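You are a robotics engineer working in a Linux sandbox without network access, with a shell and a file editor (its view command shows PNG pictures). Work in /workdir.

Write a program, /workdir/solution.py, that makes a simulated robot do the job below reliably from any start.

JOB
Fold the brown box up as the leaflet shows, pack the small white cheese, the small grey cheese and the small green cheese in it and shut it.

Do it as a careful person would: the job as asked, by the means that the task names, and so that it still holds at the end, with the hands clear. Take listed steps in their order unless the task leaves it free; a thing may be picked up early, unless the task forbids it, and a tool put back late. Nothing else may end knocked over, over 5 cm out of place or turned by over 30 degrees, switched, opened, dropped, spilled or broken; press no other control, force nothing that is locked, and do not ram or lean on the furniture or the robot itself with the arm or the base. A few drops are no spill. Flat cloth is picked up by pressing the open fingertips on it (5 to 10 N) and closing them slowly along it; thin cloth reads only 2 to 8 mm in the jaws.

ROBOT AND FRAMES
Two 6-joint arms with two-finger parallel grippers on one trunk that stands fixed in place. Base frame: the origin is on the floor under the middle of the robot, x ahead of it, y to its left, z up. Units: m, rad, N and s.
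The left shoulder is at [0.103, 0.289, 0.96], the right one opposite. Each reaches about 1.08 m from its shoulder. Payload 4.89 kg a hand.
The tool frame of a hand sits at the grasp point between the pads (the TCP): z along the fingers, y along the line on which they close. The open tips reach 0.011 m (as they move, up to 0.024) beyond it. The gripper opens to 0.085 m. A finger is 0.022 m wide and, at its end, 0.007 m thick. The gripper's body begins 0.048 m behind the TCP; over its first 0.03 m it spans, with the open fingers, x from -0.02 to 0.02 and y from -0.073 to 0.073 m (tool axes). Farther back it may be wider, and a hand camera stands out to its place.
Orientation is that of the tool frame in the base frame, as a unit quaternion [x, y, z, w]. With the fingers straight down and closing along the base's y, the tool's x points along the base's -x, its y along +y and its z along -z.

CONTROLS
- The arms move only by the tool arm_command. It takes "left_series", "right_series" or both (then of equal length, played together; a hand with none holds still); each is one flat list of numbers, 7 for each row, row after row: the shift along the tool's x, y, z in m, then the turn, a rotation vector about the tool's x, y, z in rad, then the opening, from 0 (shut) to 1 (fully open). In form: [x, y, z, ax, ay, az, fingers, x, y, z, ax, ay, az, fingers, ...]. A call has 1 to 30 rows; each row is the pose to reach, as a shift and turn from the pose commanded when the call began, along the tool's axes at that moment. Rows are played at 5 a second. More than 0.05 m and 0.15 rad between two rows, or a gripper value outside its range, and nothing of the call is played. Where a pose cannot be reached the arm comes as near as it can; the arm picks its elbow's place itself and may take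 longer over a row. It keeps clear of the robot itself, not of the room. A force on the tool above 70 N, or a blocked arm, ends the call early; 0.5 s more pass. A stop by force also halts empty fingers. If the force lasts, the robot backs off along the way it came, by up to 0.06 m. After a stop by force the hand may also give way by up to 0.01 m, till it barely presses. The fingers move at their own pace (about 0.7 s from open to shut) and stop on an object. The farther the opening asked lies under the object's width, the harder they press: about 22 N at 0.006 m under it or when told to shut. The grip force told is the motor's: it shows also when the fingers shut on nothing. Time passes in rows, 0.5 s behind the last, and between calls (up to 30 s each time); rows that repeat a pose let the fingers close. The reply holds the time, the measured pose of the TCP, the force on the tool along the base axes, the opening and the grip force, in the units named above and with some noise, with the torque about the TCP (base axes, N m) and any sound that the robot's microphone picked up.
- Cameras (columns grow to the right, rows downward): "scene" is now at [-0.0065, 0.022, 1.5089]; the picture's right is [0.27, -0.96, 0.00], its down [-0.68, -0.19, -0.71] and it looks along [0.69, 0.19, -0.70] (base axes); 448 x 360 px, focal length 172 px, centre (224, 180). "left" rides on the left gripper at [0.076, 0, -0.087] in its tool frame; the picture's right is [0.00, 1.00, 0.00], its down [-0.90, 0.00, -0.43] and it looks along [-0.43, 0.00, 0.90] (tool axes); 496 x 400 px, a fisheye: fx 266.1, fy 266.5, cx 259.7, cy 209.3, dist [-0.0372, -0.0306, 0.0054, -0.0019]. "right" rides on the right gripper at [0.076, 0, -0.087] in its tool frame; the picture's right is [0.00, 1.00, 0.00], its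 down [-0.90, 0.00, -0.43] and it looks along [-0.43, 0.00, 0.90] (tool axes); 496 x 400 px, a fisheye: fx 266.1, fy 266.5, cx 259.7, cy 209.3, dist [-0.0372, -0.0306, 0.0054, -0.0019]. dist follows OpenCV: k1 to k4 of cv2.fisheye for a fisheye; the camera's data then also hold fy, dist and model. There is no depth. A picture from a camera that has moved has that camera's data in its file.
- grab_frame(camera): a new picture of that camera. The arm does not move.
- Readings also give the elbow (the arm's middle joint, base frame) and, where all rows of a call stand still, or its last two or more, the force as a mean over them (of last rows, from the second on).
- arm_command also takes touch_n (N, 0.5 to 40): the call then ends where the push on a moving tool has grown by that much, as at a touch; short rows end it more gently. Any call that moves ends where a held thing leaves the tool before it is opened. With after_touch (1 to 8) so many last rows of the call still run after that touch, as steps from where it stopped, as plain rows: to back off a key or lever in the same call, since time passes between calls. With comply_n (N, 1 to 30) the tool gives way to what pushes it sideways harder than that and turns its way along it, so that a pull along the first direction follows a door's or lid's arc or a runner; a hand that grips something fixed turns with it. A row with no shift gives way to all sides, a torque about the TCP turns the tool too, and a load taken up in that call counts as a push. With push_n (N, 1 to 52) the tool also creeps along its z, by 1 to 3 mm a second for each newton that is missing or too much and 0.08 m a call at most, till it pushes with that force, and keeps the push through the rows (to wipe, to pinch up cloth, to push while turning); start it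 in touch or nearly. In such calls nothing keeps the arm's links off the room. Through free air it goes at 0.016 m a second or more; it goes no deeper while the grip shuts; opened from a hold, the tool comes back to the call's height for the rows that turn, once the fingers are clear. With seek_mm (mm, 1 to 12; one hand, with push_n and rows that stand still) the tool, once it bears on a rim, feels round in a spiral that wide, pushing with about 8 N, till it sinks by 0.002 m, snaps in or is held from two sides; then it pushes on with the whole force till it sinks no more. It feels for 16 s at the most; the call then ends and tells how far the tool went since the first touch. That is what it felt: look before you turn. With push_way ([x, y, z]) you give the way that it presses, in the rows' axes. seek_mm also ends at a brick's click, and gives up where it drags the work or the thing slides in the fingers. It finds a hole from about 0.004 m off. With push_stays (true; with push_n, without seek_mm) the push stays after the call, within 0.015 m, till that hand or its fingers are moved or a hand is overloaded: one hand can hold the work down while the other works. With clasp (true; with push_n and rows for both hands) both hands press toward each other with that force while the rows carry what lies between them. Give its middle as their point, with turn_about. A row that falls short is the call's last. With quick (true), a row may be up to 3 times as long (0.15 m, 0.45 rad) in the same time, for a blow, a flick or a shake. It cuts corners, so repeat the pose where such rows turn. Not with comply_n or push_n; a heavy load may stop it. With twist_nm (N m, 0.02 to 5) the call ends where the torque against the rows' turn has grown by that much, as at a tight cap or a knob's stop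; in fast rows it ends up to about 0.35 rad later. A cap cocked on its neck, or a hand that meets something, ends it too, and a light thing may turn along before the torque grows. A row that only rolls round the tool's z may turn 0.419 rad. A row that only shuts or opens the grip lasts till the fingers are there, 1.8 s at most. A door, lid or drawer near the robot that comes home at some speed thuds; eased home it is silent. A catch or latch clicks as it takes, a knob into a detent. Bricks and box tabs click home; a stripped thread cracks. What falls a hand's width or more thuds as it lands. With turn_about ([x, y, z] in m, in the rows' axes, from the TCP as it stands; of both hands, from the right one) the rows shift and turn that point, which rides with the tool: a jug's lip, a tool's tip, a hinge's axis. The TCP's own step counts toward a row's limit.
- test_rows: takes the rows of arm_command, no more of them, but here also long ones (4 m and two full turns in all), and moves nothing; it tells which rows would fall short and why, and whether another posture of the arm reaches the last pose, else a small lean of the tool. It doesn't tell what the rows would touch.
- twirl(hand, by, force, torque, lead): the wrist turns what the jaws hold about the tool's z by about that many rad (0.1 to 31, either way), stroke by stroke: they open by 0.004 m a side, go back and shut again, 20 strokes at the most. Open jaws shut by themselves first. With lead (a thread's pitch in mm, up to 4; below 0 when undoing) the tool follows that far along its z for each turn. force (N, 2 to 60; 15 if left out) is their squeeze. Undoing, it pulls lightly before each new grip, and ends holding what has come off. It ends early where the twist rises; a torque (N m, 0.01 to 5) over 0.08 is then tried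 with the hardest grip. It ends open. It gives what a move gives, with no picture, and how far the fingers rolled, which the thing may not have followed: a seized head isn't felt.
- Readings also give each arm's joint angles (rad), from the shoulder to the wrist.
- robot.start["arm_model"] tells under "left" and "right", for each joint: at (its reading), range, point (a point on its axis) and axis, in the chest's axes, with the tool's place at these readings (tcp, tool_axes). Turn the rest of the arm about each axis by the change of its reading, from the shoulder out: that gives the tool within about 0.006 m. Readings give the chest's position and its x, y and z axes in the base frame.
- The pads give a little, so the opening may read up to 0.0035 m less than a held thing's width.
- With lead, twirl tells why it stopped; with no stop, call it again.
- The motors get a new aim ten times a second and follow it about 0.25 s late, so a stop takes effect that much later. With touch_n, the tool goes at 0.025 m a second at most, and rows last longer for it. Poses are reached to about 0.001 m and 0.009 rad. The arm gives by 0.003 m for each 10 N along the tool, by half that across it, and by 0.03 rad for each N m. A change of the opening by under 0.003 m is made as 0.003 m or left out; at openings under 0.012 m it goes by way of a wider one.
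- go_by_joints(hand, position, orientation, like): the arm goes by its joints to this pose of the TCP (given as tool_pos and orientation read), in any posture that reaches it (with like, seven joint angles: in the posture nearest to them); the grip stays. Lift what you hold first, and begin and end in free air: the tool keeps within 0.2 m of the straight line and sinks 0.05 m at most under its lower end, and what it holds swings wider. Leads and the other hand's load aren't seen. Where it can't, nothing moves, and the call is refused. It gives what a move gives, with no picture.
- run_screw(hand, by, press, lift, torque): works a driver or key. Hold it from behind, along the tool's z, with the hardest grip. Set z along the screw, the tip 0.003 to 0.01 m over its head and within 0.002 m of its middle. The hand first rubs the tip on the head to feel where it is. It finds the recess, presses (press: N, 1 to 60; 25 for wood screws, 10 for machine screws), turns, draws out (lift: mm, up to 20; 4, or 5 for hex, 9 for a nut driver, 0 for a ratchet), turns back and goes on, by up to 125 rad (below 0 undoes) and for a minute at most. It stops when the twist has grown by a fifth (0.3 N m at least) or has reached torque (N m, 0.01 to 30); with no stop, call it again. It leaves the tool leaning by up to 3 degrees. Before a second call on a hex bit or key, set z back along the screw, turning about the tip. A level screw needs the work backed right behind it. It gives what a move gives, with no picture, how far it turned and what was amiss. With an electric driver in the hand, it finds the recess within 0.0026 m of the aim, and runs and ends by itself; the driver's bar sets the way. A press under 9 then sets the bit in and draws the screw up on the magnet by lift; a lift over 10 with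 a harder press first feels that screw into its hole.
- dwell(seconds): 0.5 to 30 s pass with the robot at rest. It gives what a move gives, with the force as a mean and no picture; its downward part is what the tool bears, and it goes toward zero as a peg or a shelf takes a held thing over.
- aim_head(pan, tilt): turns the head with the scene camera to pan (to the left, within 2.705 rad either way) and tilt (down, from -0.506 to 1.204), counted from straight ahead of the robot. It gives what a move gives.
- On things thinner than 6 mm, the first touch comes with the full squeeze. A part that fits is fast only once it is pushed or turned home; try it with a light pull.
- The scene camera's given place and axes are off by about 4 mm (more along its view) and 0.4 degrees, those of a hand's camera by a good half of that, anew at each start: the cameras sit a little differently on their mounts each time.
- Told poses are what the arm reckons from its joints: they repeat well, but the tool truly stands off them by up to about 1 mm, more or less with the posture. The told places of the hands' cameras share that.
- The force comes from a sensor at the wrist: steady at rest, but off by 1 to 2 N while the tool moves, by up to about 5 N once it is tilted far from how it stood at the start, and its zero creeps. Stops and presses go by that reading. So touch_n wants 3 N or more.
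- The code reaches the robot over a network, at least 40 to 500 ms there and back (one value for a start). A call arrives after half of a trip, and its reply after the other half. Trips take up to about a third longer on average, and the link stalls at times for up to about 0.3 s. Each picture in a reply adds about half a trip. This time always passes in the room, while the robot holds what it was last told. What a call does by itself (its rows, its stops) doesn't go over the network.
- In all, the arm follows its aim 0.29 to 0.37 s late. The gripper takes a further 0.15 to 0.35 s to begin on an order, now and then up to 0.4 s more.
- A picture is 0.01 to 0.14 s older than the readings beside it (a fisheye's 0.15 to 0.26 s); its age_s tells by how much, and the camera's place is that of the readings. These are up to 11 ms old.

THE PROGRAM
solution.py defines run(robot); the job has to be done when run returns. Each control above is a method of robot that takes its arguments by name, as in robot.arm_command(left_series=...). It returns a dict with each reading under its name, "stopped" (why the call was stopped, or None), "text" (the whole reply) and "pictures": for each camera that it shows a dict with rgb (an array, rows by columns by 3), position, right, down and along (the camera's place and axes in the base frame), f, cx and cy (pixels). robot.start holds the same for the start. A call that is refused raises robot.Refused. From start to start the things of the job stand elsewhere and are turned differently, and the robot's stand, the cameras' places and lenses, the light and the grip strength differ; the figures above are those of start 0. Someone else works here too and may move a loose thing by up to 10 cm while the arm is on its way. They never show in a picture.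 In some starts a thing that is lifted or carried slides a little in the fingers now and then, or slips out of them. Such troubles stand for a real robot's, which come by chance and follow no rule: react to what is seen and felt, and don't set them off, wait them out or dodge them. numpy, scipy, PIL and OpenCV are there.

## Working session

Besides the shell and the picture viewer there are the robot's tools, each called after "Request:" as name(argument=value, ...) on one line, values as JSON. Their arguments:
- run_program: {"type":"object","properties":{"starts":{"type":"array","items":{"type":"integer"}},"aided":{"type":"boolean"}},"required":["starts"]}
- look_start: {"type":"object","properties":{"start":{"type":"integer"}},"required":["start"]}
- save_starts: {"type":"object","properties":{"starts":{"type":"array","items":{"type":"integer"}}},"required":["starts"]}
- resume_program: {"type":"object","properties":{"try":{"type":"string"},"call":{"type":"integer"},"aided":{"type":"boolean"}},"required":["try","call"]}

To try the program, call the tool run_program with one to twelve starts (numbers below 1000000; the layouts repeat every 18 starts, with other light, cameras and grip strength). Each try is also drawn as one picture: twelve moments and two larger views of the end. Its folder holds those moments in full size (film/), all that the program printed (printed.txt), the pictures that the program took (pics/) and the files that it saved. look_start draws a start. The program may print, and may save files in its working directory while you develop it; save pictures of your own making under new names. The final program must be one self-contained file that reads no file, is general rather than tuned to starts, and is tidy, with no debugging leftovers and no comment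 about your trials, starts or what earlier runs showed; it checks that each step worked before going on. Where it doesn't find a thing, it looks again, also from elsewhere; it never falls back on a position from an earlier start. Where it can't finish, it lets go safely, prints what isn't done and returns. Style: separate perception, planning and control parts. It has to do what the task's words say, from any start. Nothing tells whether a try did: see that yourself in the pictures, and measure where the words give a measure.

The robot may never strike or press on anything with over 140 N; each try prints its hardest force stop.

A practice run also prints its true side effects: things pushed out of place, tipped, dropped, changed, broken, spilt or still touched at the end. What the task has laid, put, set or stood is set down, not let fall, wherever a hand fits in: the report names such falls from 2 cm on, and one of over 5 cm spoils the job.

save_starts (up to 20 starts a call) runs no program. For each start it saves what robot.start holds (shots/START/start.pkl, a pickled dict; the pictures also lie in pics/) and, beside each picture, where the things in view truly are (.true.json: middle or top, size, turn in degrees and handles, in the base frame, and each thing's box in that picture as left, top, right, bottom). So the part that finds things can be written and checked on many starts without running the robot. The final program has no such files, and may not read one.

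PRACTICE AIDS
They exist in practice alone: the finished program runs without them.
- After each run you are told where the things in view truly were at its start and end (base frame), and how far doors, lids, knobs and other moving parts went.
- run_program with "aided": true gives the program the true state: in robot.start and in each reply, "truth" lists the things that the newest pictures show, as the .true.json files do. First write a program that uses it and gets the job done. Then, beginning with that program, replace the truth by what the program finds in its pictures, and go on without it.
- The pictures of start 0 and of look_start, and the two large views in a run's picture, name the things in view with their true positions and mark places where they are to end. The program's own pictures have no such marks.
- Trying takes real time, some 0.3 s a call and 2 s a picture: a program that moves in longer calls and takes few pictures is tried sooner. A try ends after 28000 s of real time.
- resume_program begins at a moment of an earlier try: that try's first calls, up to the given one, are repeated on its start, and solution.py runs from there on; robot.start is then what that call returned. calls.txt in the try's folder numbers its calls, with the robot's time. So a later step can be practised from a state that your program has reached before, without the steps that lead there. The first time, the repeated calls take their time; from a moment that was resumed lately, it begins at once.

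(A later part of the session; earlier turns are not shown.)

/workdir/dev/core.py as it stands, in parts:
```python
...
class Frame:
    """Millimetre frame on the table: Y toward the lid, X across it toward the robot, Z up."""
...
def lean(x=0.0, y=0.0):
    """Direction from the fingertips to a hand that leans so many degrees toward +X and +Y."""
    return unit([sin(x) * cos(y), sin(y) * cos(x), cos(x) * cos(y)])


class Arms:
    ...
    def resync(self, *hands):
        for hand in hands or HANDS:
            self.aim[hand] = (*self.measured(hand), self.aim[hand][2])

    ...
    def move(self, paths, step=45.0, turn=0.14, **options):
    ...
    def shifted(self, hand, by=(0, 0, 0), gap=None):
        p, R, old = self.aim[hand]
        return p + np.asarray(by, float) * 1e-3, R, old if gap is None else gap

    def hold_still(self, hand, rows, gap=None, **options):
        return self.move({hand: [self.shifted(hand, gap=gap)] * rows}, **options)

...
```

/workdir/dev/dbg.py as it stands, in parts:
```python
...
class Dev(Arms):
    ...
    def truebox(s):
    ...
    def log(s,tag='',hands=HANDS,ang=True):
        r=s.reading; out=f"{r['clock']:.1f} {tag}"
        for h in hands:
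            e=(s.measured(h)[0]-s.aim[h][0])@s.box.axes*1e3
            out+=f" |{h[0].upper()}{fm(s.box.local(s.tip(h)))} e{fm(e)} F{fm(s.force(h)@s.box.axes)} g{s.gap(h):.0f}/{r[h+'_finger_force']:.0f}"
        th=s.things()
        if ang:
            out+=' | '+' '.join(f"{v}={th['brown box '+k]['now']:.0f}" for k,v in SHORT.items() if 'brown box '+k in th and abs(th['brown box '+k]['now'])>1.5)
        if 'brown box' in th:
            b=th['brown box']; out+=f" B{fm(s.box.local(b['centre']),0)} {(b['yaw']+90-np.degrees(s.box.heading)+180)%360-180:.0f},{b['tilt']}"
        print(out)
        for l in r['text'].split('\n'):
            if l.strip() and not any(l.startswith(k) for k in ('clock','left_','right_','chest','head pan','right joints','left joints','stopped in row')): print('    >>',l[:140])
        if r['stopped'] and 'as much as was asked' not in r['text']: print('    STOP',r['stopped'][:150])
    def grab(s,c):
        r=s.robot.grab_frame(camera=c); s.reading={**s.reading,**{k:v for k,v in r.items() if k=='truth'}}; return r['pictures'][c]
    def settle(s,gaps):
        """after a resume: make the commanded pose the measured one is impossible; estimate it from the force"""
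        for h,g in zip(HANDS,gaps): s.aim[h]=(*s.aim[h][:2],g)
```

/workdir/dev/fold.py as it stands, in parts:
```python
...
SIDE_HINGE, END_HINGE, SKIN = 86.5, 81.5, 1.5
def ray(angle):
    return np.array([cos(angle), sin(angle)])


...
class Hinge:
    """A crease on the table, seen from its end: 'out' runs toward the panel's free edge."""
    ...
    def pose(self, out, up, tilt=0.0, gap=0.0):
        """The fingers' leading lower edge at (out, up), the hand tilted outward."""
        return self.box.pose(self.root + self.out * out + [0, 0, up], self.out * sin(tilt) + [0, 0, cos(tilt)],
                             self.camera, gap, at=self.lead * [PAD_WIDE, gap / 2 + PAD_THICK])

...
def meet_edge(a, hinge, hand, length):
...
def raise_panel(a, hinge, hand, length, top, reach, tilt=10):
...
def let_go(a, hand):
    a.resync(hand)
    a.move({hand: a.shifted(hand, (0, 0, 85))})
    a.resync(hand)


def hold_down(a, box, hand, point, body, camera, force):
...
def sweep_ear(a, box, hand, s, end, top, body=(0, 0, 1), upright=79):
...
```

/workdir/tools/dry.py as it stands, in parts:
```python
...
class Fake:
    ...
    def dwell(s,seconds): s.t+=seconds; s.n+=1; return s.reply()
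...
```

```bash
cd /workdir; head -36 runs/026_start14/printed.txt | cut -c1-190; tail -3 runs/026_start14/calls.txt
```

```text
15.4 above |L(57.5 -0.6 89.7) e(-0.5 -0.5 -0.3) F(1.7 -1.2 1.8) g0/26 |R(-152.1 -0.0 89.1) e(0.3 -0.1 -0.9) F(0.3 0.3 0.1) g0/27 |  B(-0 -0 1) 0,0
20.3 holding |L(58.7 -0.2 7.8) e(1.0 -0.4 -1.1) F(-1.3 1.2 36.0) g0/23 |  B(-0 -0 1) 0,0
25.9 edge True True floor 0.2 out 49.4 |R(-146.9 -0.7 1.9) e(0.0 0.0 0.0) F(-0.3 -0.3 0.4) g0/26 |  B(1 1 1) -1,0
27.4 nudged |R(-140.2 1.4 20.2) e(-5.2 1.4 1.8) F(-16.6 0.1 1.7) g0/24 | Ls=24 B(2 1 1) -1,0
28.7 down |R(-151.6 0.6 -0.0) e(0.3 0.7 -1.2) F(0.6 -0.6 1.0) g0/27 | Ls=6 B(3 1 1) -1,0
31.0 to 70 |R(-117.5 0.6 37.1) e(-1.5 0.7 0.1) F(-5.7 -0.6 2.3) g0/23 | Ls=64 B(3 1 1) -1,0
32.4 to 100 |R(-93.4 0.3 37.4) e(-0.6 0.5 0.3) F(-3.8 0.3 2.8) g0/23 | Ls=95 B(3 1 1) -1,0
34.1 to 146.0 |R(-73.9 0.3 21.9) e(-2.2 0.4 3.3) F(-6.4 0.3 8.0) g0/23 | Ls=137 Lfe=-3 Lbe=-3 B(3 1 1) -1,0
40.8 released |R(-125.3 0.8 87.4) e(0.3 0.9 -1.1) F(-0.1 -0.3 0.4) g0/27 | Ls=80 B(3 1 1) -1,0
44.6 above |L(152.2 0.5 91.3) e(-0.4 0.5 1.3) F(0.4 0.4 0.1) g0/27 |R(-42.6 10.4 88.2) e(-0.5 0.4 -1.8) F(-0.2 0.2 0.1) g0/27 | Ls=79 B(0 -0 1) 0,0
49.5 holding |R(-42.4 10.5 5.2) e(-0.2 0.6 -1.3) F(1.2 -2.9 35.4) g0/22 | Ls=79 B(0 -0 1) 0,0
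56.0 edge True True floor -0.0 out 49.1 |L(146.6 0.2 -0.2) e(0.0 0.0 0.0) F(2.2 0.2 1.6) g0/22 | Ls=79 B(0 -0 1) 0,0
57.5 nudged |L(141.1 0.1 16.5) e(6.5 0.4 -1.7) F(19.1 -1.9 1.3) g0/23 | Rs=20 Ls=79 B(-3 1 1) 0,0
58.8 down |L(151.4 -0.1 1.6) e(-0.1 0.1 0.6) F(-0.4 0.1 0.1) g0/27 | Rs=4 Ls=79 B(-3 1 1) 0,0
61.0 to 70 |L(116.4 0.4 36.8) e(1.8 0.5 1.1) F(5.8 -0.2 2.1) g0/23 | Rs=64 Ls=79 B(-3 1 1) 0,0
62.5 to 100 |L(94.1 0.6 34.3) e(1.9 0.8 1.6) F(4.8 -1.6 3.5) g0/23 | Rs=93 Ls=79 B(-3 1 1) 0,0
64.4 to 146.0 |L(71.1 0.6 19.5) e(0.9 0.6 4.2) F(6.2 -0.1 8.5) g0/23 | Rs=137 Ls=79 Rfe=-4 Rbe=-4 B(-3 1 1) 0,0
71.2 released |L(124.8 0.1 85.5) e(0.3 0.1 0.2) F(1.3 0.0 1.3) g0/27 | Rs=79 Ls=79 B(-3 1 1) 0,0
78.6 holding |R(-0.1 39.9 6.4) e(0.4 0.3 -0.7) F(3.2 -2.6 36.8) g0/23 | Rs=79 Ls=79 B(-0 0 1) 0,0
83.0 ear 90 |L(52.2 -87.9 17.0) e(0.7 -0.3 -0.2) F(0.4 -0.9 0.3) g0/26 | Rs=87 Ls=79 Rfe=96 B(-0 0 1) 0,0
84.9 ear 150 |L(58.0 -54.5 16.7) e(0.5 -0.2 0.5) F(-0.1 -0.3 0.5) g0/26 | Rs=78 Ls=79 Rfe=148 B(-0 0 1) 0,0
90.7 ear off |L(69.5 -113.6 74.7) e(0.7 -0.2 0.3) F(0.2 0.1 0.5) g0/27 | Rs=76 Ls=79 Rfe=84 B(-0 0 1) 0,0
95.3 ear 90 |L(-50.9 -87.9 17.8) e(0.7 -0.3 0.6) F(-0.6 -0.9 0.3) g0/27 | Rs=76 Ls=86 Rfe=84 Lfe=96 B(-0 0 1) 0,0
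97.2 ear 150 |L(-56.6 -53.9 16.9) e(0.9 0.4 0.7) F(-0.2 -0.8 0.5) g0/26 | Rs=76 Ls=78 Rfe=84 Lfe=145 B(-0 0 1) 0,0
103.0 ear off |L(-68.5 -113.6 74.5) e(0.5 -0.2 0.1) F(0.1 0.4 0.6) g0/27 | Rs=76 Ls=76 Rfe=84 Lfe=83 B(-0 0 1) 0,0
109.1 edge True True floor -0.1 out 48.3 |L(0.3 -189.8 -0.1) e(0.0 0.0 0.0) F(1.5 -0.9 1.3) g0/26 | Rs=76 Ls=76 Rfe=84 Lfe=83 B(-0 0 1) 0,0
111.0 nudged |L(-0.4 -168.2 39.0) e(-0.4 -4.3 4.3) F(1.5 -10.9 7.8) g0/26 | Rs=76 Ls=76 Rfe=84 Lfe=83 wt=15 iw=39 B(-0 1 1) 0,0
112.2 down |L(0.1 -194.3 1.4) e(0.1 0.6 0.5) F(0.1 0.5 0.4) g0/27 | Rs=76 Ls=76 Rfe=84 Lfe=82 iw=15 B(-0 1 1) 0,0
115.7 inner wall over |L(-0.2 -107.8 8.6) e(-0.2 0.0 2.8) F(2.4 -3.9 7.1) g0/26 | Rs=76 Ls=76 Rfe=84 Lfe=82 wt=18 iw=155 B(-1 2 1) 0,0
122.1 inner wall creased |L(0.2 -165.6 84.7) e(0.3 0.4 -0.1) F(0.2 -0.1 0.4) g0/26 | Rs=76 Ls=76 Rfe=84 Lfe=82 wt=8 iw=90 B(-1 2 1) 0,0
125.7 front wall pried |L(0.1 -87.1 30.0) e(0.1 -3.3 0.3) F(1.1 -9.6 1.9) g86/2 | Rs=76 Ls=76 Rfe=84 Lfe=82 fw=24 wt=10 iw=90 B(-1 2 1) 0,0
127.6 to 70 |L(-0.1 -57.7 61.8) e(-0.0 -0.1 1.0) F(0.6 -1.6 2.1) g85/1 | Rs=76 Ls=76 Rfe=84 Lfe=83 fw=69 wt=9 iw=88 B(-1 2 1) 0,0
128.8 to 89 |L(0.2 -43.3 67.8) e(0.2 -0.2 1.3) F(-0.7 -2.8 3.6) g85/2 | Rs=76 Ls=76 Rfe=95 Lfe=95 fw=87 wt=7 iw=80 B(-1 2 1) 0,0
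131.3 over |L(0.6 -67.1 55.4) e(0.8 -0.0 0.6) F(0.4 -0.3 2.7) g34/1 | Rs=77 Ls=77 Rfe=89 Lfe=89 fw=87 wt=6 iw=78 B(-1 2 1) 0,0
133.4 upright |L(-0.2 -62.1 53.0) e(-0.0 2.0 8.9) F(2.0 0.4 15.1) g36/4 | Rs=79 Ls=79 Rfe=93 Lfe=93 fw=91 wt=5 iw=92 B(-1 2 1) 0,0
134.5 34 |L(-0.3 -62.8 44.4) e(-0.1 1.4 10.2) F(1.7 -1.2 17.7) g37/7 | Rs=81 Ls=81 Rfe=90 Lfe=90 fw=90 wt=8 iw=104 B(-1 2 1) 0,0
75 150.6 s arm_command
76 152.7 s arm_command
77 154.8 s arm_command
```

```bash
cd /workdir
cat > dev/e4.py <<'EOF'
def run(robot):
    a=Dev(robot); a.box=box=a.truebox() if a.reading['text'] else Frame(0.745,-0.1,-np.pi/2)
    a.settle((5,0))
    if not a.reading['text']:
        a.move({'left':box.pose((42,-78.5,20),lean(15),(1,0,0),5),'right':box.pose((-42,-78,50),lean(-12,0),(0,1,0))})
    a.move({'right':a.shifted('right',(0,0,40))})
    a.hold_still('left',4,gap=30); a.log('open')
    a.move({'left':a.shifted('left',(0,0,70)),'right':box.pose((100,115,90),lean(0,5))}); a.log('away')
    if a.reading['text']: a.box=box=a.truebox()
    hold_down(a,box,'left',(0,-35),lean(0,-22),(0,-1,0),30)
    sweep_ear(a,box,'right',1,1,164,lean(0,5),89)
    sweep_ear(a,box,'right',-1,1,164,lean(0,5),89)
    let_go(a,'left')
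    a.move({'right':box.pose((-140,235,90),lean(0,0))})
    if a.reading['text']: a.box=box=a.truebox()
    hold_down(a,box,'left',(0,160),lean(14,-30),(0,-1,0),35)
    raise_panel(a,Hinge(box,(-81.5,235),(-1,0)),'right',40,152,28,tilt=8)
    a.move({'right':[box.pose((-100,280,100)),box.pose((130,280,100))]})
    raise_panel(a,Hinge(box,(81.5,235),(1,0)),'right',40,152,28,tilt=15)
    a.move({'right':[box.pose((130,300,100))]})
    raise_panel(a,Hinge(box,(0,281.5),(0,1),(0,1,0)),'right',39.5,172,28,tilt=10)
    a.grab('right')
EOF
./mk dev/fold.py dev/e4.py; python3 tools/dry.py 14 1
```

```text
calls 58 time 107 worst [ 0.1 11.5 41. ]#4 run:372 ik 0.0r clear 12 finger/finger table 91 Lpalm limit 0.69 r2
```

```bash
cd /workdir; sed -i "s/a.move({'right':a.shifted('right',(0,0,40))})/a.move({'right':[a.shifted('right',(0,0,40)),box.pose((-42,60,95),lean(0,10),(0,1,0))]})/" dev/e4.py; ./mk dev/fold.py dev/e4.py; python3 tools/dry.py 14 1
```

```text
calls 58 time 108 worst [ 0.1 24.9 41. ]
```

Request:
resume_program(try="026_start14", call=77, aided=true)

```text
start 14: the program ran to its end; ended at 289 s after 69 calls; force stops 1, the hardest at 70 N; side effects: cheese box lid is still touched; picture: runs/027_start14/film.png
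truly, at the start (base frame, m): brown box middle [0.775, -0.041, 0.741], turned -177.0 degrees; small white cheese middle [0.955, 0.268, 0.749], turned -139.0 degrees; brown box inside top [0.775, -0.043, 0.743], turned -177.0 degrees; small grey cheese middle [0.643, 0.237, 0.749], turned -159.0 degrees; small green cheese middle [0.941, 0.164, 0.749], turned 173.0 degrees; brown box right lid wing middle [0.684, -0.256, 0.741], turned to 0.0 degrees (shut 90.0, open 0.0); brown box lid middle [0.784, -0.248, 0.741], turned to 0.0 degrees (shut 90.0, open 0.0); brown box right back ear middle [0.669, -0.152, 0.741], turned to 0.0 degrees (shut 90.0, open 0.0); brown box back wall middle [0.78, -0.147, 0.741], turned to -0.0 degrees (shut 90.0, open 0.0); brown box lid flap middle [0.789, -0.344, 0.741], turned to 0.0 degrees (shut 90.0, open 0.0); brown box left lid wing middle [0.885, -0.247, 0.741], turned to 0.0 degrees (shut 90.0, open 0.0); brown box right side middle [0.664, -0.046, 0.741], turned to 0.0 degrees (shut 90.0, open 0.0); brown box left back ear middle [0.891, -0.142, 0.741], turned to 0.0 degrees (shut 90.0, open 0.0); brown box left side middle [0.886, -0.036, 0.741], turned to 0.0 degrees (shut 90.0, open 0.0); brown box right front ear middle [0.659, 0.061, 0.741], turned to -0.0 degrees (shut 90.0, open 0.0); brown box front wall middle [0.77, 0.065, 0.741], turned to -0.0 degrees (shut 90.0, open 0.0)
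truly, at the end (base frame, m): brown box middle [0.76, -0.061, 0.742], turned -172.0 degrees; small white cheese middle [0.955, 0.268, 0.749], turned -139.0 degrees; brown box inside top [0.76, -0.063, 0.743], turned -172.0 degrees; small grey cheese middle [0.643, 0.237, 0.749], turned -159.0 degrees; small green cheese middle [0.941, 0.164, 0.749], turned 173.0 degrees; brown box back wall middle [0.774, -0.166, 0.741], turned to -0.2 degrees (shut 90.0, open 0.0); brown box lid middle [0.788, -0.266, 0.741], turned to 0.2 degrees (shut 90.0, open 0.0); brown box right back ear middle [0.704, -0.17, 0.766], turned to 34.4 degrees (shut 90.0, open 0.0); brown box lid flap middle [0.798, -0.339, 0.761], turned to 99.2 degrees (shut 90.0, open 0.0); brown box left lid wing middle [0.872, -0.258, 0.76], turned to 83.0 degrees (shut 90.0, open 0.0); brown box right lid wing middle [0.688, -0.283, 0.742], turned to 0.3 degrees (shut 90.0, open 0.0); brown box right side middle [0.675, -0.073, 0.766], turned to 91.3 degrees (shut 90.0, open 0.0); brown box left side middle [0.846, -0.049, 0.766], turned to 88.6 degrees (shut 90.0, open 0.0); brown box inner wall middle [0.75, 0.013, 0.768], turned to 100.6 degrees (shut 90.0, open 0.0); brown box wall top middle [0.749, 0.017, 0.791], turned to 78.3 degrees (shut 90.0, open 0.0); brown box front wall middle [0.749, 0.02, 0.766], turned to 89.5 degrees (shut 90.0, open 0.0)
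truly, parts that move: brown box right lid wing turns from 90 (shut) to 0 (open) degrees: 0 at the start, 0 to 14.1 on the way, 0.3 at the end; brown box lid turns from 90 (shut) to 0 (open) degrees: 0 at the start, -0.5 to 0.2 on the way, 0.2 at the end; brown box right back ear turns from 90 (shut) to 0 (open) degrees: 0 at the start, -6.2 to 63.8 on the way, 34.4 at the end; brown box back wall turns from 90 (shut) to 0 (open) degrees: -0 at the start, -0.9 to 0.5 on the way, -0.2 at the end; brown box lid flap turns from 90 (shut) to 0 (open) degrees: 0 at the start, 0 to 170 on the way, 99.2 at the end; brown box left lid wing turns from 90 (shut) to 0 (open) degrees: 0 at the start, 0 to 143.9 on the way, 83 at the end; brown box right side turns from 90 (shut) to 0 (open) degrees: 0 at the start, 0 to 137.6 on the way, 91.3 at the end; brown box left back ear turns from 90 (shut) to 0 (open) degrees: 0 at the start, -7 to 0 on the way, -0.5 at the end
35.2 0.6) e(0.0 0.0 0.0) F(0.7 0.7 0.7) g0/27 | Rs=91 Ls=89 Rbe=34 fw=90 wt=78 iw=100 Lw=83 B(1 -2 2) 1,0
    >> stops so far: 1, the hardest at 70 N
250.9 nudged |R(124.5 237.3 9.9) e(6.5 2.1 -2.9) F(18.3 7.1 -0.3) g0/23 | Rs=91 Ls=89 Rbe=34 fw=90 wt=78 iw=100 Rw=14 Lw=83 B(4 -4 2) 3,0
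    >> stops so far: 1, the hardest at 70 N
252.2 down |R(137.7 234.7 0.9) e(0.2 -0.3 -0.2) F(0.2 0.3 1.3) g0/26 | Rs=91 Ls=89 Rbe=34 fw=90 wt=78 iw=100 Lw=83 B(4 -4 2) 3,0
    >> stops so far: 1, the hardest at 70 N
254.5 to 70 |R(106.8 234.6 28.4) e(0.6 -0.3 -0.5) F(0.4 0.3 0.6) g0/27 | Rs=91 Ls=89 Rbe=34 fw=90 wt=78 iw=100 Lw=83 B(4 -4 2) 3,0
    >> stops so far: 1, the hardest at 70 N
256.0 to 100 |R(87.3 234.5 28.5) e(0.0 -0.7 -0.6) F(1.1 0.5 0.3) g0/27 | Rs=91 Ls=89 Rbe=34 fw=90 wt=78 iw=100 Lw=83 B(4 -4 2) 3,0
    >> stops so far: 1, the hardest at 70 N
257.6 to 152.0 |R(67.4 234.8 11.4) e(0.1 -0.2 -0.5) F(0.8 0.0 0.6) g0/27 | Rs=91 Ls=89 Rbe=34 fw=90 wt=78 iw=100 Lw=83 B(4 -4 2) 3,0
    >> stops so far: 1, the hardest at 70 N
264.2 released |R(120.4 234.6 86.4) e(0.2 -0.5 -0.7) F(0.5 0.3 0.3) g0/26 | Rs=91 Ls=89 Rbe=34 fw=90 wt=78 iw=101 Lw=83 B(4 -4 2) 3,0
    >> stops so far: 1, the hardest at 70 N
273.6 edge True True floor 0.2 out 39.2 |R(-0.3 331.7 0.3) e(0.0 0.0 0.0) F(-0.7 2.6 1.2) g0/26 | Rs=91 Ls=89 Rbe=34 fw=90 wt=78 iw=101 Lw=83 B(5 -3 2) 3,0
    >> stops so far: 1, the hardest at 70 N
275.1 nudged |R(0.6 328.0 15.5) e(0.6 7.4 1.0) F(2.1 17.7 3.3) g0/24 | Rs=91 Ls=89 Rbe=34 fw=90 wt=78 iw=101 flap=22 Lw=83 B(5 -4 2) 3,0
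    >> stops so far: 1, the hardest at 70 N
276.3 down |R(-0.1 336.2 1.7) e(-0.2 -0.5 0.5) F(0.3 0.1 1.5) g0/28 | Rs=91 Ls=89 Rbe=34 fw=90 wt=78 iw=101 flap=5 Lw=83 B(5 -4 2) 3,0
    >> stops so far: 1, the hardest at 70 N
278.6 to 70 |R(-0.3 308.4 29.7) e(-0.3 2.2 0.9) F(0.5 5.0 2.0) g0/23 | Rs=91 Ls=89 Rbe=34 fw=90 wt=78 iw=101 flap=64 Lw=83 B(5 -4 2) 3,0
    >> stops so far: 1, the hardest at 70 N
280.1 to 100 |R(0.1 288.3 31.0) e(0.0 1.2 1.2) F(0.6 3.4 2.7) g0/23 | Rs=91 Ls=89 Rbe=34 fw=90 wt=78 iw=101 flap=95 Lw=83 B(5 -4 2) 3,0
    >> stops so far: 1, the hardest at 70 N
281.8 to 172.0 |R(-0.1 263.9 5.8) e(-0.1 -0.5 2.2) F(1.7 -0.2 5.5) g0/23 | Rs=91 Ls=89 Rbe=34 fw=90 wt=78 iw=101 flap=170 Lw=83 B(5 -4 2) 3,0
    >> stops so far: 1, the hardest at 70 N
288.6 released |R(0.5 320.2 88.4) e(0.4 -0.1 0.4) F(0.5 0.2 0.3) g0/27 | Rs=91 Ls=89 Rbe=34 fw=90 wt=78 iw=101 flap=99 Lw=83 B(5 -4 2) 3,0
    >> stops so far: 1, the hardest at 70 N
```

```bash
cd /workdir; grep -v "stops so far" runs/027_start14/printed.txt | head -34 | cut -c1-230; sed -i "s/'stopped in row')): print/'stopped in row','stops so far')): print/" dev/dbg.py; sed -n '77,90p' runs/027_start14/calls.txt | tr '\n' ';'
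```

```text
159.7 open |L(37.0 -78.1 21.7) e(-0.4 0.4 0.3) F(0.8 -0.6 0.9) g30/0 |R(-36.9 59.1 72.6) e(4.8 -0.9 -22.3) F(0.1 0.1 0.6) g0/27 | Rs=89 Ls=89 Rfe=90 Lfe=90 fw=90 wt=79 iw=100 B(-1 -0 1) 0,0
163.2 away |L(37.9 -78.0 92.0) e(0.5 0.4 0.6) F(0.5 -0.2 0.9) g30/0 |R(104.6 114.4 69.1) e(4.2 -0.6 -20.9) F(-0.1 0.2 0.2) g0/27 | Rs=89 Ls=89 Rfe=90 Lfe=90 fw=90 wt=79 iw=100 B(-1 -0 1) 0,0
170.7 holding |L(0.4 -34.6 6.6) e(0.3 -0.2 -0.4) F(1.5 4.3 31.0) g0/23 | Rs=89 Ls=89 Rfe=90 Lfe=90 fw=90 wt=79 iw=100 B(-0 -0 1) 0,0
174.5 ear 90 |R(56.3 97.1 3.5) e(6.7 10.3 -8.7) F(18.7 35.2 33.4) g0/26 | Rs=92 Ls=89 Rfe=90 Lfe=90 Rbe=64 fw=90 wt=79 iw=100 B(-15 -13 1) 10,0
176.1 ear 164 |R(52.2 76.2 3.4) e(0.0 0.0 0.0) F(2.1 -1.6 5.0) g0/26 | Rs=92 Ls=89 Rfe=90 Lfe=90 Rbe=41 fw=90 wt=79 iw=100 B(-23 -36 1) 6,0
    STOP stopped in row 5 (left hand): the force on the tool passed its limit at 70 N (the readings are from after the stop); the commanded pose is now the mea
181.9 ear off |R(67.2 114.7 71.9) e(-0.1 0.8 -0.0) F(0.3 0.1 0.4) g0/27 | Rs=92 Ls=89 Rfe=90 Lfe=90 Rbe=34 fw=90 wt=79 iw=100 B(-24 -37 1) 6,0
186.5 ear 90 |R(-49.9 89.3 11.1) e(-0.2 1.4 -1.0) F(-0.2 0.3 0.3) g0/27 | Rs=92 Ls=89 Rfe=90 Lfe=90 Rbe=34 fw=90 wt=79 iw=100 B(-24 -37 1) 6,0
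188.4 ear 164 |R(-62.7 49.8 10.1) e(0.3 2.1 -1.8) F(-0.0 0.4 0.2) g0/27 | Rs=92 Ls=89 Rfe=90 Lfe=90 Rbe=34 fw=90 wt=79 iw=100 B(-24 -37 1) 6,0
194.2 ear off |R(-67.6 114.7 71.5) e(-0.4 0.9 -0.4) F(0.3 0.0 0.2) g0/27 | Rs=92 Ls=89 Rfe=90 Lfe=90 Rbe=34 fw=90 wt=79 iw=100 B(-24 -37 1) 6,0
202.8 holding |L(-0.4 160.0 7.9) e(0.4 -0.5 -1.3) F(-0.5 4.1 34.8) g0/23 | Rs=92 Ls=89 Rbe=34 fw=90 wt=79 iw=100 B(0 0 1) 0,0
209.8 edge True True floor 0.3 out 40.2 |R(-132.7 235.4 0.2) e(0.0 0.0 0.0) F(0.1 -0.4 0.6) g0/27 | Rs=92 Ls=89 Rbe=34 wt=79 iw=100 B(-0 -1 1) -1,0
211.3 nudged |R(-125.3 236.2 14.8) e(-3.7 1.2 -0.0) F(-15.0 2.9 0.4) g0/23 | Rs=92 Ls=89 Rbe=34 wt=79 iw=100 Lw=21 B(-1 -1 2) -2,0
212.5 down |R(-137.3 234.6 0.9) e(0.4 -0.2 -0.4) F(0.0 0.1 0.8) g0/27 | Rs=92 Ls=89 Rbe=34 wt=79 iw=100 Lw=4 B(-2 -1 2) -2,0
214.8 to 70 |R(-108.6 235.1 31.2) e(-1.5 0.2 1.6) F(-6.1 -1.2 2.2) g0/23 | Rs=92 Ls=89 Rbe=34 fw=90 wt=79 iw=100 Lw=60 B(-2 -1 2) -2,0
216.3 to 100 |R(-88.3 235.5 31.3) e(-0.7 0.7 0.7) F(-4.8 0.2 2.9) g0/24 | Rs=92 Ls=89 Rbe=34 fw=90 wt=79 iw=100 Lw=90 B(-2 -1 2) -2,0
218.0 to 152.0 |R(-68.2 235.2 15.8) e(-0.2 0.3 2.4) F(-0.9 -0.2 6.9) g0/23 | Rs=92 Ls=89 Rbe=34 fw=90 wt=79 iw=100 Lw=143 B(-2 -1 2) -2,0
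224.8 released |R(-119.7 235.6 87.9) e(0.7 0.7 -0.6) F(0.2 -0.0 0.1) g0/27 | Rs=92 Ls=89 Rbe=34 wt=79 iw=100 Lw=83 B(-2 -1 2) -2,0
232.8 edge True True floor 3.1 out 42.0 |R(134.5 234.3 3.1) e(0.0 0.0 0.0) F(-0.3 -0.2 1.6) g0/26 | Rs=92 Ls=89 Rbe=34 fw=90 wt=78 iw=100 Lw=83 B(-2 -1 2) -2,0
234.3 nudged |R(123.8 235.1 17.8) e(0.6 0.3 0.2) F(0.7 -0.1 0.6) g0/27 | Rs=92 Ls=89 Rbe=34 fw=90 wt=78 iw=100 Lw=83 B(-2 -1 2) -2,0
235.6 down |R(139.9 235.1 4.0) e(0.2 0.3 -0.1) F(0.0 0.3 1.0) g0/27 | Rs=92 Ls=89 Rbe=34 fw=90 wt=78 iw=100 Lw=83 B(-2 -1 2) -2,0
241.0 edge True True floor 2.3 out 45.0 |R(137.5 235.2 2.8) e(0.0 0.0 0.0) F(0.4 0.2 0.4) g0/26 | Rs=91 Ls=89 Rbe=34 fw=90 wt=78 iw=100 Lw=83 B(-0 -2 2) 0,0
242.5 nudged |R(124.5 234.9 16.4) e(0.3 -0.1 0.5) F(0.6 -0.1 0.1) g0/26 | Rs=91 Ls=89 Rbe=34 fw=90 wt=78 iw=100 Lw=83 B(1 -2 2) 0,0
243.8 down |R(143.2 234.6 4.0) e(0.8 -0.4 0.7) F(0.2 0.4 0.4) g0/27 | Rs=91 Ls=89 Rbe=34 fw=90 wt=78 iw=100 Lw=83 B(1 -2 2) 0,0
249.4 edge True True floor 0.1 out 39.9 |R(132.4 235.2 0.6) e(0.0 0.0 0.0) F(0.7 0.7 0.7) g0/27 | Rs=91 Ls=89 Rbe=34 fw=90 wt=78 iw=100 Lw=83 B(1 -2 2) 1,0
250.9 nudged |R(124.5 237.3 9.9) e(6.5 2.1 -2.9) F(18.3 7.1 -0.3) g0/23 | Rs=91 Ls=89 Rbe=34 fw=90 wt=78 iw=100 Rw=14 Lw=83 B(4 -4 2) 3,0
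252.2 down |R(137.7 234.7 0.9) e(0.2 -0.3 -0.2) F(0.2 0.3 1.3) g0/26 | Rs=91 Ls=89 Rbe=34 fw=90 wt=78 iw=100 Lw=83 B(4 -4 2) 3,0
254.5 to 70 |R(106.8 234.6 28.4) e(0.6 -0.3 -0.5) F(0.4 0.3 0.6) g0/27 | Rs=91 Ls=89 Rbe=34 fw=90 wt=78 iw=100 Lw=83 B(4 -4 2) 3,0
256.0 to 100 |R(87.3 234.5 28.5) e(0.0 -0.7 -0.6) F(1.1 0.5 0.3) g0/27 | Rs=91 Ls=89 Rbe=34 fw=90 wt=78 iw=100 Lw=83 B(4 -4 2) 3,0
257.6 to 152.0 |R(67.4 234.8 11.4) e(0.1 -0.2 -0.5) F(0.8 0.0 0.6) g0/27 | Rs=91 Ls=89 Rbe=34 fw=90 wt=78 iw=100 Lw=83 B(4 -4 2) 3,0
264.2 released |R(120.4 234.6 86.4) e(0.2 -0.5 -0.7) F(0.5 0.3 0.3) g0/26 | Rs=91 Ls=89 Rbe=34 fw=90 wt=78 iw=101 Lw=83 B(4 -4 2) 3,0
273.6 edge True True floor 0.2 out 39.2 |R(-0.3 331.7 0.3) e(0.0 0.0 0.0) F(-0.7 2.6 1.2) g0/26 | Rs=91 Ls=89 Rbe=34 fw=90 wt=78 iw=101 Lw=83 B(5 -3 2) 3,0
275.1 nudged |R(0.6 328.0 15.5) e(0.6 7.4 1.0) F(2.1 17.7 3.3) g0/24 | Rs=91 Ls=89 Rbe=34 fw=90 wt=78 iw=101 flap=22 Lw=83 B(5 -4 2) 3,0
276.3 down |R(-0.1 336.2 1.7) e(-0.2 -0.5 0.5) F(0.3 0.1 1.5) g0/28 | Rs=91 Ls=89 Rbe=34 fw=90 wt=78 iw=101 flap=5 Lw=83 B(5 -4 2) 3,0
77 154.8 s arm_command;78 156.7 s arm_command;79 159.7 s arm_command;80 163.2 s arm_command;81 167.2 s arm_command;82 168.6 s arm_command;83 170.7 s arm_command;84 172.2 s arm_command;85 174.5 s arm_command;86 176.1 s arm_command;87 179.8 s dwell;88 181.9 s arm_command;89 184.2 s arm_command;90 186.5 s arm_command;
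```

```bash
cd /workdir; cat > dev/e4.py <<'EOF'
def run(robot):
    a=Dev(robot); a.box=box=a.truebox() if a.reading['text'] else Frame(0.745,-0.1,-np.pi/2)
    a.settle((5,0))
    if not a.reading['text']:
        a.move({'left':box.pose((42,-78.5,20),lean(15),(1,0,0),5),'right':box.pose((-42,-78,50),lean(-12,0),(0,1,0))})
    let_go(a,'right')
    a.move({'right':[box.pose((-42,60,100),lean(0,10),(0,1,0))]})
    a.hold_still('left',4,gap=30)
    let_go(a,'left')
    a.move({'right':box.pose((100,115,90),lean(0,5))}); a.log('away')
    if a.reading['text']: a.box=box=a.truebox()
    hold_down(a,box,'left',(0,-35),lean(0,-22),(0,-1,0),30)
    sweep_ear(a,box,'right',1,1,164,lean(0,5),89)
    sweep_ear(a,box,'right',-1,1,164,lean(0,5),89)
    let_go(a,'left')
    a.move({'right':box.pose((-140,205,90),lean(0,0))})
    if a.reading['text']: a.box=box=a.truebox()
    hold_down(a,box,'left',(42,195),lean(14,-28),(0,-1,0),40)
    raise_panel(a,Hinge(box,(-81.5,205),(-1,0)),'right',40,152,28,tilt=8)
    let_go(a,'left')
    a.move({'right':[box.pose((-100,310,100)),box.pose((130,310,100))]})
    if a.reading['text']: a.box=box=a.truebox()
    hold_down(a,box,'left',(-38,195),lean(8,-34),(0,-1,0),40)
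    raise_panel(a,Hinge(box,(81.5,205),(1,0)),'right',40,152,28,tilt=15)
    a.move({'right':[box.pose((130,300,100))]})
    if a.reading['text']: a.box=box=a.truebox()
    raise_panel(a,Hinge(box,(-25,281.5),(0,1),(0,1,0)),'right',39.5,172,28,tilt=10)
    a.grab('right')
EOF
./mk dev/fold.py dev/e4.py; python3 tools/dry.py 14 1
```

```text
calls 64 time 116 worst [ 0.1 24.9 31.8]
```

Request:
resume_program(try="026_start14", call=77, aided=true)

```text
start 14: the program ran to its end; ended at 285 s after 63 calls; force stops 0; side effects: cheese box lid is still touched; picture: runs/028_start14/film.png
truly, at the start (base frame, m): brown box middle [0.775, -0.041, 0.741], turned -177.0 degrees; small white cheese middle [0.955, 0.268, 0.749], turned -139.0 degrees; brown box inside top [0.775, -0.043, 0.743], turned -177.0 degrees; small grey cheese middle [0.643, 0.237, 0.749], turned -159.0 degrees; small green cheese middle [0.941, 0.164, 0.749], turned 173.0 degrees; brown box right lid wing middle [0.684, -0.256, 0.741], turned to 0.0 degrees (shut 90.0, open 0.0); brown box lid middle [0.784, -0.248, 0.741], turned to 0.0 degrees (shut 90.0, open 0.0); brown box right back ear middle [0.669, -0.152, 0.741], turned to 0.0 degrees (shut 90.0, open 0.0); brown box back wall middle [0.78, -0.147, 0.741], turned to -0.0 degrees (shut 90.0, open 0.0); brown box lid flap middle [0.789, -0.344, 0.741], turned to 0.0 degrees (shut 90.0, open 0.0); brown box left lid wing middle [0.885, -0.247, 0.741], turned to 0.0 degrees (shut 90.0, open 0.0); brown box right side middle [0.664, -0.046, 0.741], turned to 0.0 degrees (shut 90.0, open 0.0); brown box left back ear middle [0.891, -0.142, 0.741], turned to 0.0 degrees (shut 90.0, open 0.0); brown box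 left side middle [0.886, -0.036, 0.741], turned to 0.0 degrees (shut 90.0, open 0.0); brown box right front ear middle [0.659, 0.061, 0.741], turned to -0.0 degrees (shut 90.0, open 0.0); brown box front wall middle [0.77, 0.065, 0.741], turned to -0.0 degrees (shut 90.0, open 0.0)
truly, at the end (base frame, m): brown box middle [0.74, -0.096, 0.742], turned 179.0 degrees; small white cheese middle [0.955, 0.268, 0.749], turned -139.0 degrees; brown box inside top [0.74, -0.098, 0.743], turned 179.0 degrees; small grey cheese middle [0.643, 0.237, 0.749], turned -159.0 degrees; small green cheese middle [0.941, 0.164, 0.749], turned 173.0 degrees; brown box lid middle [0.736, -0.304, 0.741], turned to 0.2 degrees (shut 90.0, open 0.0); brown box left lid wing middle [0.82, -0.308, 0.76], turned to 85.4 degrees (shut 90.0, open 0.0); brown box back wall middle [0.738, -0.203, 0.741], turned to -0.2 degrees (shut 90.0, open 0.0); brown box lid flap middle [0.735, -0.377, 0.761], turned to 98.7 degrees (shut 90.0, open 0.0); brown box left back ear middle [0.798, -0.175, 0.767], turned to 92.5 degrees (shut 90.0, open 0.0); brown box right lid wing middle [0.653, -0.305, 0.76], turned to 86.3 degrees (shut 90.0, open 0.0); brown box right back ear middle [0.679, -0.172, 0.767], turned to 93.1 degrees (shut 90.0, open 0.0); brown box left side middle [0.827, -0.098, 0.766], turned to 88.7 degrees (shut 90.0, open 0.0); brown box right side middle [0.653, -0.095, 0.766], turned to 88.7 degrees (shut 90.0, open 0.0); brown box inner wall middle [0.742, -0.022, 0.768], turned to 100.3 degrees (shut 90.0, open 0.0); brown box wall top middle [0.742, -0.018, 0.791], turned to 78.7 degrees (shut 90.0, open 0.0)
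truly, parts that move: brown box right lid wing turns from 90 (shut) to 0 (open) degrees: 0 at the start, 0 to 149.1 on the way, 86.3 at the end; brown box lid turns from 90 (shut) to 0 (open) degrees: 0 at the start, -0.1 to 0.2 on the way, 0.2 at the end; brown box right back ear turns from 90 (shut) to 0 (open) degrees: 0 at the start, -0.8 to 162.6 on the way, 93.1 at the end; brown box back wall turns from 90 (shut) to 0 (open) degrees: -0 at the start, -0.9 to 0.1 on the way, -0.2 at the end; brown box lid flap turns from 90 (shut) to 0 (open) degrees: 0 at the start, 0 to 169.4 on the way, 98.7 at the end; brown box left lid wing turns from 90 (shut) to 0 (open) degrees: 0 at the start, 0 to 147.8 on the way, 85.4 at the end; brown box right side turns from 90 (shut) to 0 (open) degrees: 0 at the start, 0 to 88.9 on the way, 88.7 at the end; brown box left back ear turns from 90 (shut) to 0 (open) degrees: 0 at the start, -0.6 to 161.6 on the way, 92.5 at the end
0.3 5.7) g0/23 | Rs=89 Ls=89 Rfe=90 Rbe=93 Lbe=93 wt=79 iw=100 Lw=147 B(1 0 2) 0,0
228.9 released |R(-120.0 205.3 88.6) e(0.4 0.3 0.1) F(0.3 -0.5 0.5) g0/27 | Rs=89 Ls=89 Rfe=90 Rbe=93 Lbe=93 wt=79 iw=100 Lw=86 B(1 0 2) 0,0
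239.0 holding |L(-38.5 195.3 8.4) e(0.9 -0.8 -1.4) F(-2.8 7.1 37.6) g0/23 | Rs=89 Ls=89 Lfe=90 Rbe=93 Lbe=93 wt=79 iw=100 Lw=86 B(-0 -0 2) 0,0
245.8 edge True True floor -0.0 out 41.9 |R(134.4 205.0 0.1) e(0.0 0.0 0.0) F(2.0 0.3 0.8) g0/23 | Rs=89 Ls=89 Lfe=90 Rbe=93 Lbe=93 wt=79 iw=100 Lw=86 B(-0 -0 2) 0,0
247.2 nudged |R(130.7 205.3 12.5) e(7.2 0.3 -2.0) F(19.9 0.5 0.9) g0/23 | Rs=89 Ls=89 Lfe=90 Rbe=93 Lbe=93 wt=79 iw=100 Rw=18 Lw=86 B(-0 -0 2) 0,0
248.5 down |R(139.5 205.3 0.9) e(0.1 0.2 -0.1) F(0.2 0.1 0.6) g0/27 | Rs=89 Ls=89 Lfe=90 Rbe=93 Lbe=93 wt=79 iw=100 Rw=3 Lw=86 B(-0 -0 2) 0,0
250.8 to 70 |R(111.9 205.2 33.6) e(3.4 0.1 4.8) F(13.5 2.3 14.8) g0/23 | Rs=89 Ls=89 Lfe=90 Rbe=93 Lbe=93 wt=79 iw=100 Rw=62 Lw=86 B(-0 -0 2) 0,0
252.3 to 100 |R(90.2 205.5 29.1) e(0.9 0.4 0.1) F(5.2 2.0 2.6) g0/24 | Rs=89 Ls=89 Lfe=90 Rbe=93 Lbe=93 wt=79 iw=100 Rw=95 Lw=86 B(-0 -0 2) 0,0
254.0 to 152.0 |R(69.4 204.6 13.8) e(0.1 -0.4 2.0) F(2.2 1.0 5.1) g0/23 | Rs=89 Ls=89 Lfe=90 Rbe=93 Lbe=93 wt=79 iw=100 Rw=148 Lw=86 B(-0 -0 2) 0,0
260.6 released |R(119.8 204.8 87.1) e(-0.3 -0.1 -0.0) F(0.4 0.9 0.6) g0/27 | Rs=89 Ls=89 Lfe=90 Rbe=93 Lbe=93 wt=79 iw=100 Rw=86 Lw=86 B(-0 -1 2) 0,0
270.0 edge True True floor 0.1 out 42.4 |R(-25.2 334.9 -0.0) e(0.0 0.0 0.0) F(-0.9 1.8 1.4) g0/23 | Rs=89 Ls=89 Lfe=90 Rbe=93 Lbe=93 wt=79 iw=100 Rw=86 Lw=85 B(0 -0 2) 0,0
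271.5 nudged |R(-23.8 330.4 15.4) e(1.1 6.4 1.0) F(2.8 17.4 2.3) g0/23 | Rs=89 Ls=89 Lfe=90 Rbe=93 Lbe=93 wt=79 iw=100 flap=22 Rw=86 Lw=85 B(0 -2 2) 0,0
272.8 down |R(-24.7 340.0 2.0) e(0.3 0.0 0.9) F(0.4 0.3 1.0) g0/26 | Rs=89 Ls=89 Lfe=90 Rbe=93 Lbe=93 wt=79 iw=100 flap=5 Rw=86 Lw=85 B(0 -2 2) 0,0
275.1 to 70 |R(-25.2 311.2 29.9) e(-0.2 1.7 1.2) F(-0.2 4.7 2.6) g0/23 | Rs=89 Ls=89 Lfe=90 Rbe=93 Lbe=93 wt=79 iw=100 flap=64 Rw=86 Lw=85 B(0 -2 2) 0,0
276.6 to 100 |R(-25.0 291.5 31.0) e(0.0 1.3 1.3) F(0.8 3.8 3.0) g0/23 | Rs=89 Ls=89 Lfe=90 Rbe=93 Lbe=93 wt=79 iw=100 flap=94 Rw=86 Lw=85 B(0 -2 2) 0,0
278.2 to 172.0 |R(-25.2 267.5 5.9) e(-0.2 -0.0 2.3) F(-1.1 1.0 4.3) g0/23 | Rs=89 Ls=89 Lfe=90 Rbe=93 Lbe=92 wt=79 iw=100 flap=168 Rw=86 Lw=85 B(0 -2 2) 0,0
285.0 released |R(-24.7 320.4 88.9) e(0.3 0.0 0.9) F(0.3 -0.3 0.4) g0/27 | Rs=89 Ls=89 Lfe=90 Rbe=93 Lbe=92 wt=79 iw=100 flap=99 Rw=86 Lw=85 B(0 -2 2) 0,0
```

```bash
cd /workdir; grep -E "ear|edge|nudged|released|STOP" runs/028_start14/printed.txt | head -14 | cut -c1-200; tail -2 runs/028_start14/calls.txt
```

```text
178.1 ear 90 |R(49.6 88.0 12.4) e(-0.1 0.5 0.2) F(0.6 1.4 0.9) g0/26 | Rs=89 Ls=89 Rfe=90 Lfe=90 Rbe=95 fw=90 wt=79 iw=100 B(-0 -0 1) 0,0
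180.0 ear 164 |R(62.7 48.0 12.3) e(-0.3 0.6 0.3) F(-0.9 0.7 0.1) g0/26 | Rs=89 Ls=89 Rfe=90 Lfe=90 Rbe=163 fw=90 wt=79 iw=100 B(-0 -0 1) 0,0
185.8 ear off |R(67.2 113.8 71.9) e(-0.1 0.2 -0.1) F(-0.3 -0.0 -0.2) g0/26 | Rs=89 Ls=89 Rfe=90 Lfe=90 Rbe=93 fw=90 wt=79 iw=100 B(-0 -0 1) 0,0
190.4 ear 90 |R(-50.5 88.1 12.1) e(-0.8 0.5 -0.1) F(-0.7 1.7 1.3) g0/27 | Rs=89 Ls=89 Rfe=90 Lfe=90 Rbe=93 Lbe=94 fw=90 wt=79 iw=100 B(-0 -0 1) 0,0
192.3 ear 164 |R(-62.8 47.9 12.2) e(0.2 0.5 0.2) F(0.5 0.5 1.0) g0/26 | Rs=89 Ls=89 Rfe=90 Lfe=90 Rbe=93 Lbe=162 fw=90 wt=79 iw=100 B(-0 -0 1) 0,0
198.1 ear off |R(-68.1 114.0 72.9) e(-0.7 0.5 0.9) F(0.2 0.0 0.7) g0/27 | Rs=89 Ls=89 Rfe=90 Lfe=90 Rbe=93 Lbe=93 fw=90 wt=79 iw=100 B(-0 -0 1) 0,0
214.1 edge True True floor 0.1 out 41.9 |R(-134.4 205.0 0.3) e(0.0 0.0 0.0) F(-0.1 -0.2 0.8) g0/27 | Rs=89 Ls=89 Rfe=90 Rbe=93 Lbe=93 wt=79 iw=100 B(1 0 2) 0,0
215.6 nudged |R(-129.2 205.0 18.0) e(-5.8 0.1 3.4) F(-17.7 0.6 2.8) g0/23 | Rs=89 Ls=89 Rfe=90 Rbe=93 Lbe=93 wt=79 iw=100 Lw=26 B(1 0 2) 0,0
228.9 released |R(-120.0 205.3 88.6) e(0.4 0.3 0.1) F(0.3 -0.5 0.5) g0/27 | Rs=89 Ls=89 Rfe=90 Rbe=93 Lbe=93 wt=79 iw=100 Lw=86 B(1 0 2) 0,0
245.8 edge True True floor -0.0 out 41.9 |R(134.4 205.0 0.1) e(0.0 0.0 0.0) F(2.0 0.3 0.8) g0/23 | Rs=89 Ls=89 Lfe=90 Rbe=93 Lbe=93 wt=79 iw=100 Lw=86 B(-0 -0 2) 0,0
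247.2 nudged |R(130.7 205.3 12.5) e(7.2 0.3 -2.0) F(19.9 0.5 0.9) g0/23 | Rs=89 Ls=89 Lfe=90 Rbe=93 Lbe=93 wt=79 iw=100 Rw=18 Lw=86 B(-0 -0 2) 0,0
260.6 released |R(119.8 204.8 87.1) e(-0.3 -0.1 -0.0) F(0.4 0.9 0.6) g0/27 | Rs=89 Ls=89 Lfe=90 Rbe=93 Lbe=93 wt=79 iw=100 Rw=86 Lw=86 B(-0 -1 2) 0,0
270.0 edge True True floor 0.1 out 42.4 |R(-25.2 334.9 -0.0) e(0.0 0.0 0.0) F(-0.9 1.8 1.4) g0/23 | Rs=89 Ls=89 Lfe=90 Rbe=93 Lbe=93 wt=79 iw=100 Rw=86 Lw=85 B(0 -0 2) 0,0
271.5 nudged |R(-23.8 330.4 15.4) e(1.1 6.4 1.0) F(2.8 17.4 2.3) g0/23 | Rs=89 Ls=89 Lfe=90 Rbe=93 Lbe=93 wt=79 iw=100 flap=22 Rw=86 Lw=85 B(0 -2 2) 0,0
139 285.0 s arm_command
140 285.3 s grab_frame
```

```bash
cd /workdir
cat > dev/e5.py <<'EOF'
def run(robot):
    a=Dev(robot); a.box=box=a.truebox() if a.reading['text'] else Frame(0.745,-0.1,-np.pi/2)
    a.settle((0,0))
    if not a.reading['text']:
        a.move({'left':box.pose((-38,195,3),lean(8,-34),(0,-1,0)),'right':box.pose((-25,320,90),camera=(0,1,0))})
    let_go(a,'left'); a.resync()
    G=lambda z,gap: box.pose((0,-78,z),gap=gap)
    a.move({'left':[G(95,30),G(27,30)]}); a.hold_still('left',5,gap=5); a.log('pinch',['left'])
    if a.reading['text']: a.box=box=a.truebox()
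    h='right'
    hinge=Hinge(box,(0,82),(0,1),(0,1,0)); L=203
    edge,floor=meet_edge(a,hinge,h,L); crease=edge-L
    P=lambda p: hinge.pose(crease+p[0],floor+p[1])
    a.move({h:[P((L-3)*ray(t)) for t in (0,4,10,17,24,32)]}); a.log('nudged',[h])
    a.move({h:[P((L+8,60)),P((L+8,10))]}); a.log('down',[h])
    for angles in ((10,20,30,40,50),(60,70,80),(85,90)):
        a.move({h:[P((L-np.interp(t,[30,70],[3,0]))*ray(t)+[0,-20]) for t in angles]}); a.log(f'wall {angles[-1]}',[h])
    Q=lambda t,r=130: P([0,51]+r*ray(90+t)+SKIN*ray(t))
    a.move({h:[Q(8),Q(16)]}); a.log('lid 16',[h])
    a.hold_still('left',4,gap=40); let_go(a,'left')
    a.move({'left':box.pose((0,-215,70),lean(0,-10),(0,1,0.0) if 0 else (1,0,0),0)})
    for t in (30,45,55,65,72,78,84,90,93):
        a.move({h:Q(t)}); a.log(f'lid {t}',[h])
    a.dwell(5); a.log('held',[h])
    a.move({h:a.shifted(h,(0,0,90))},step=15); a.log('off',[h])
    a.dwell(5); a.log('later',[h]); a.grab('right')
EOF
./mk dev/fold.py dev/e5.py; python3 tools/dry.py 14 1
```

```text
calls 30 time 50 worst [ 0.1 43.6 37.8]
```

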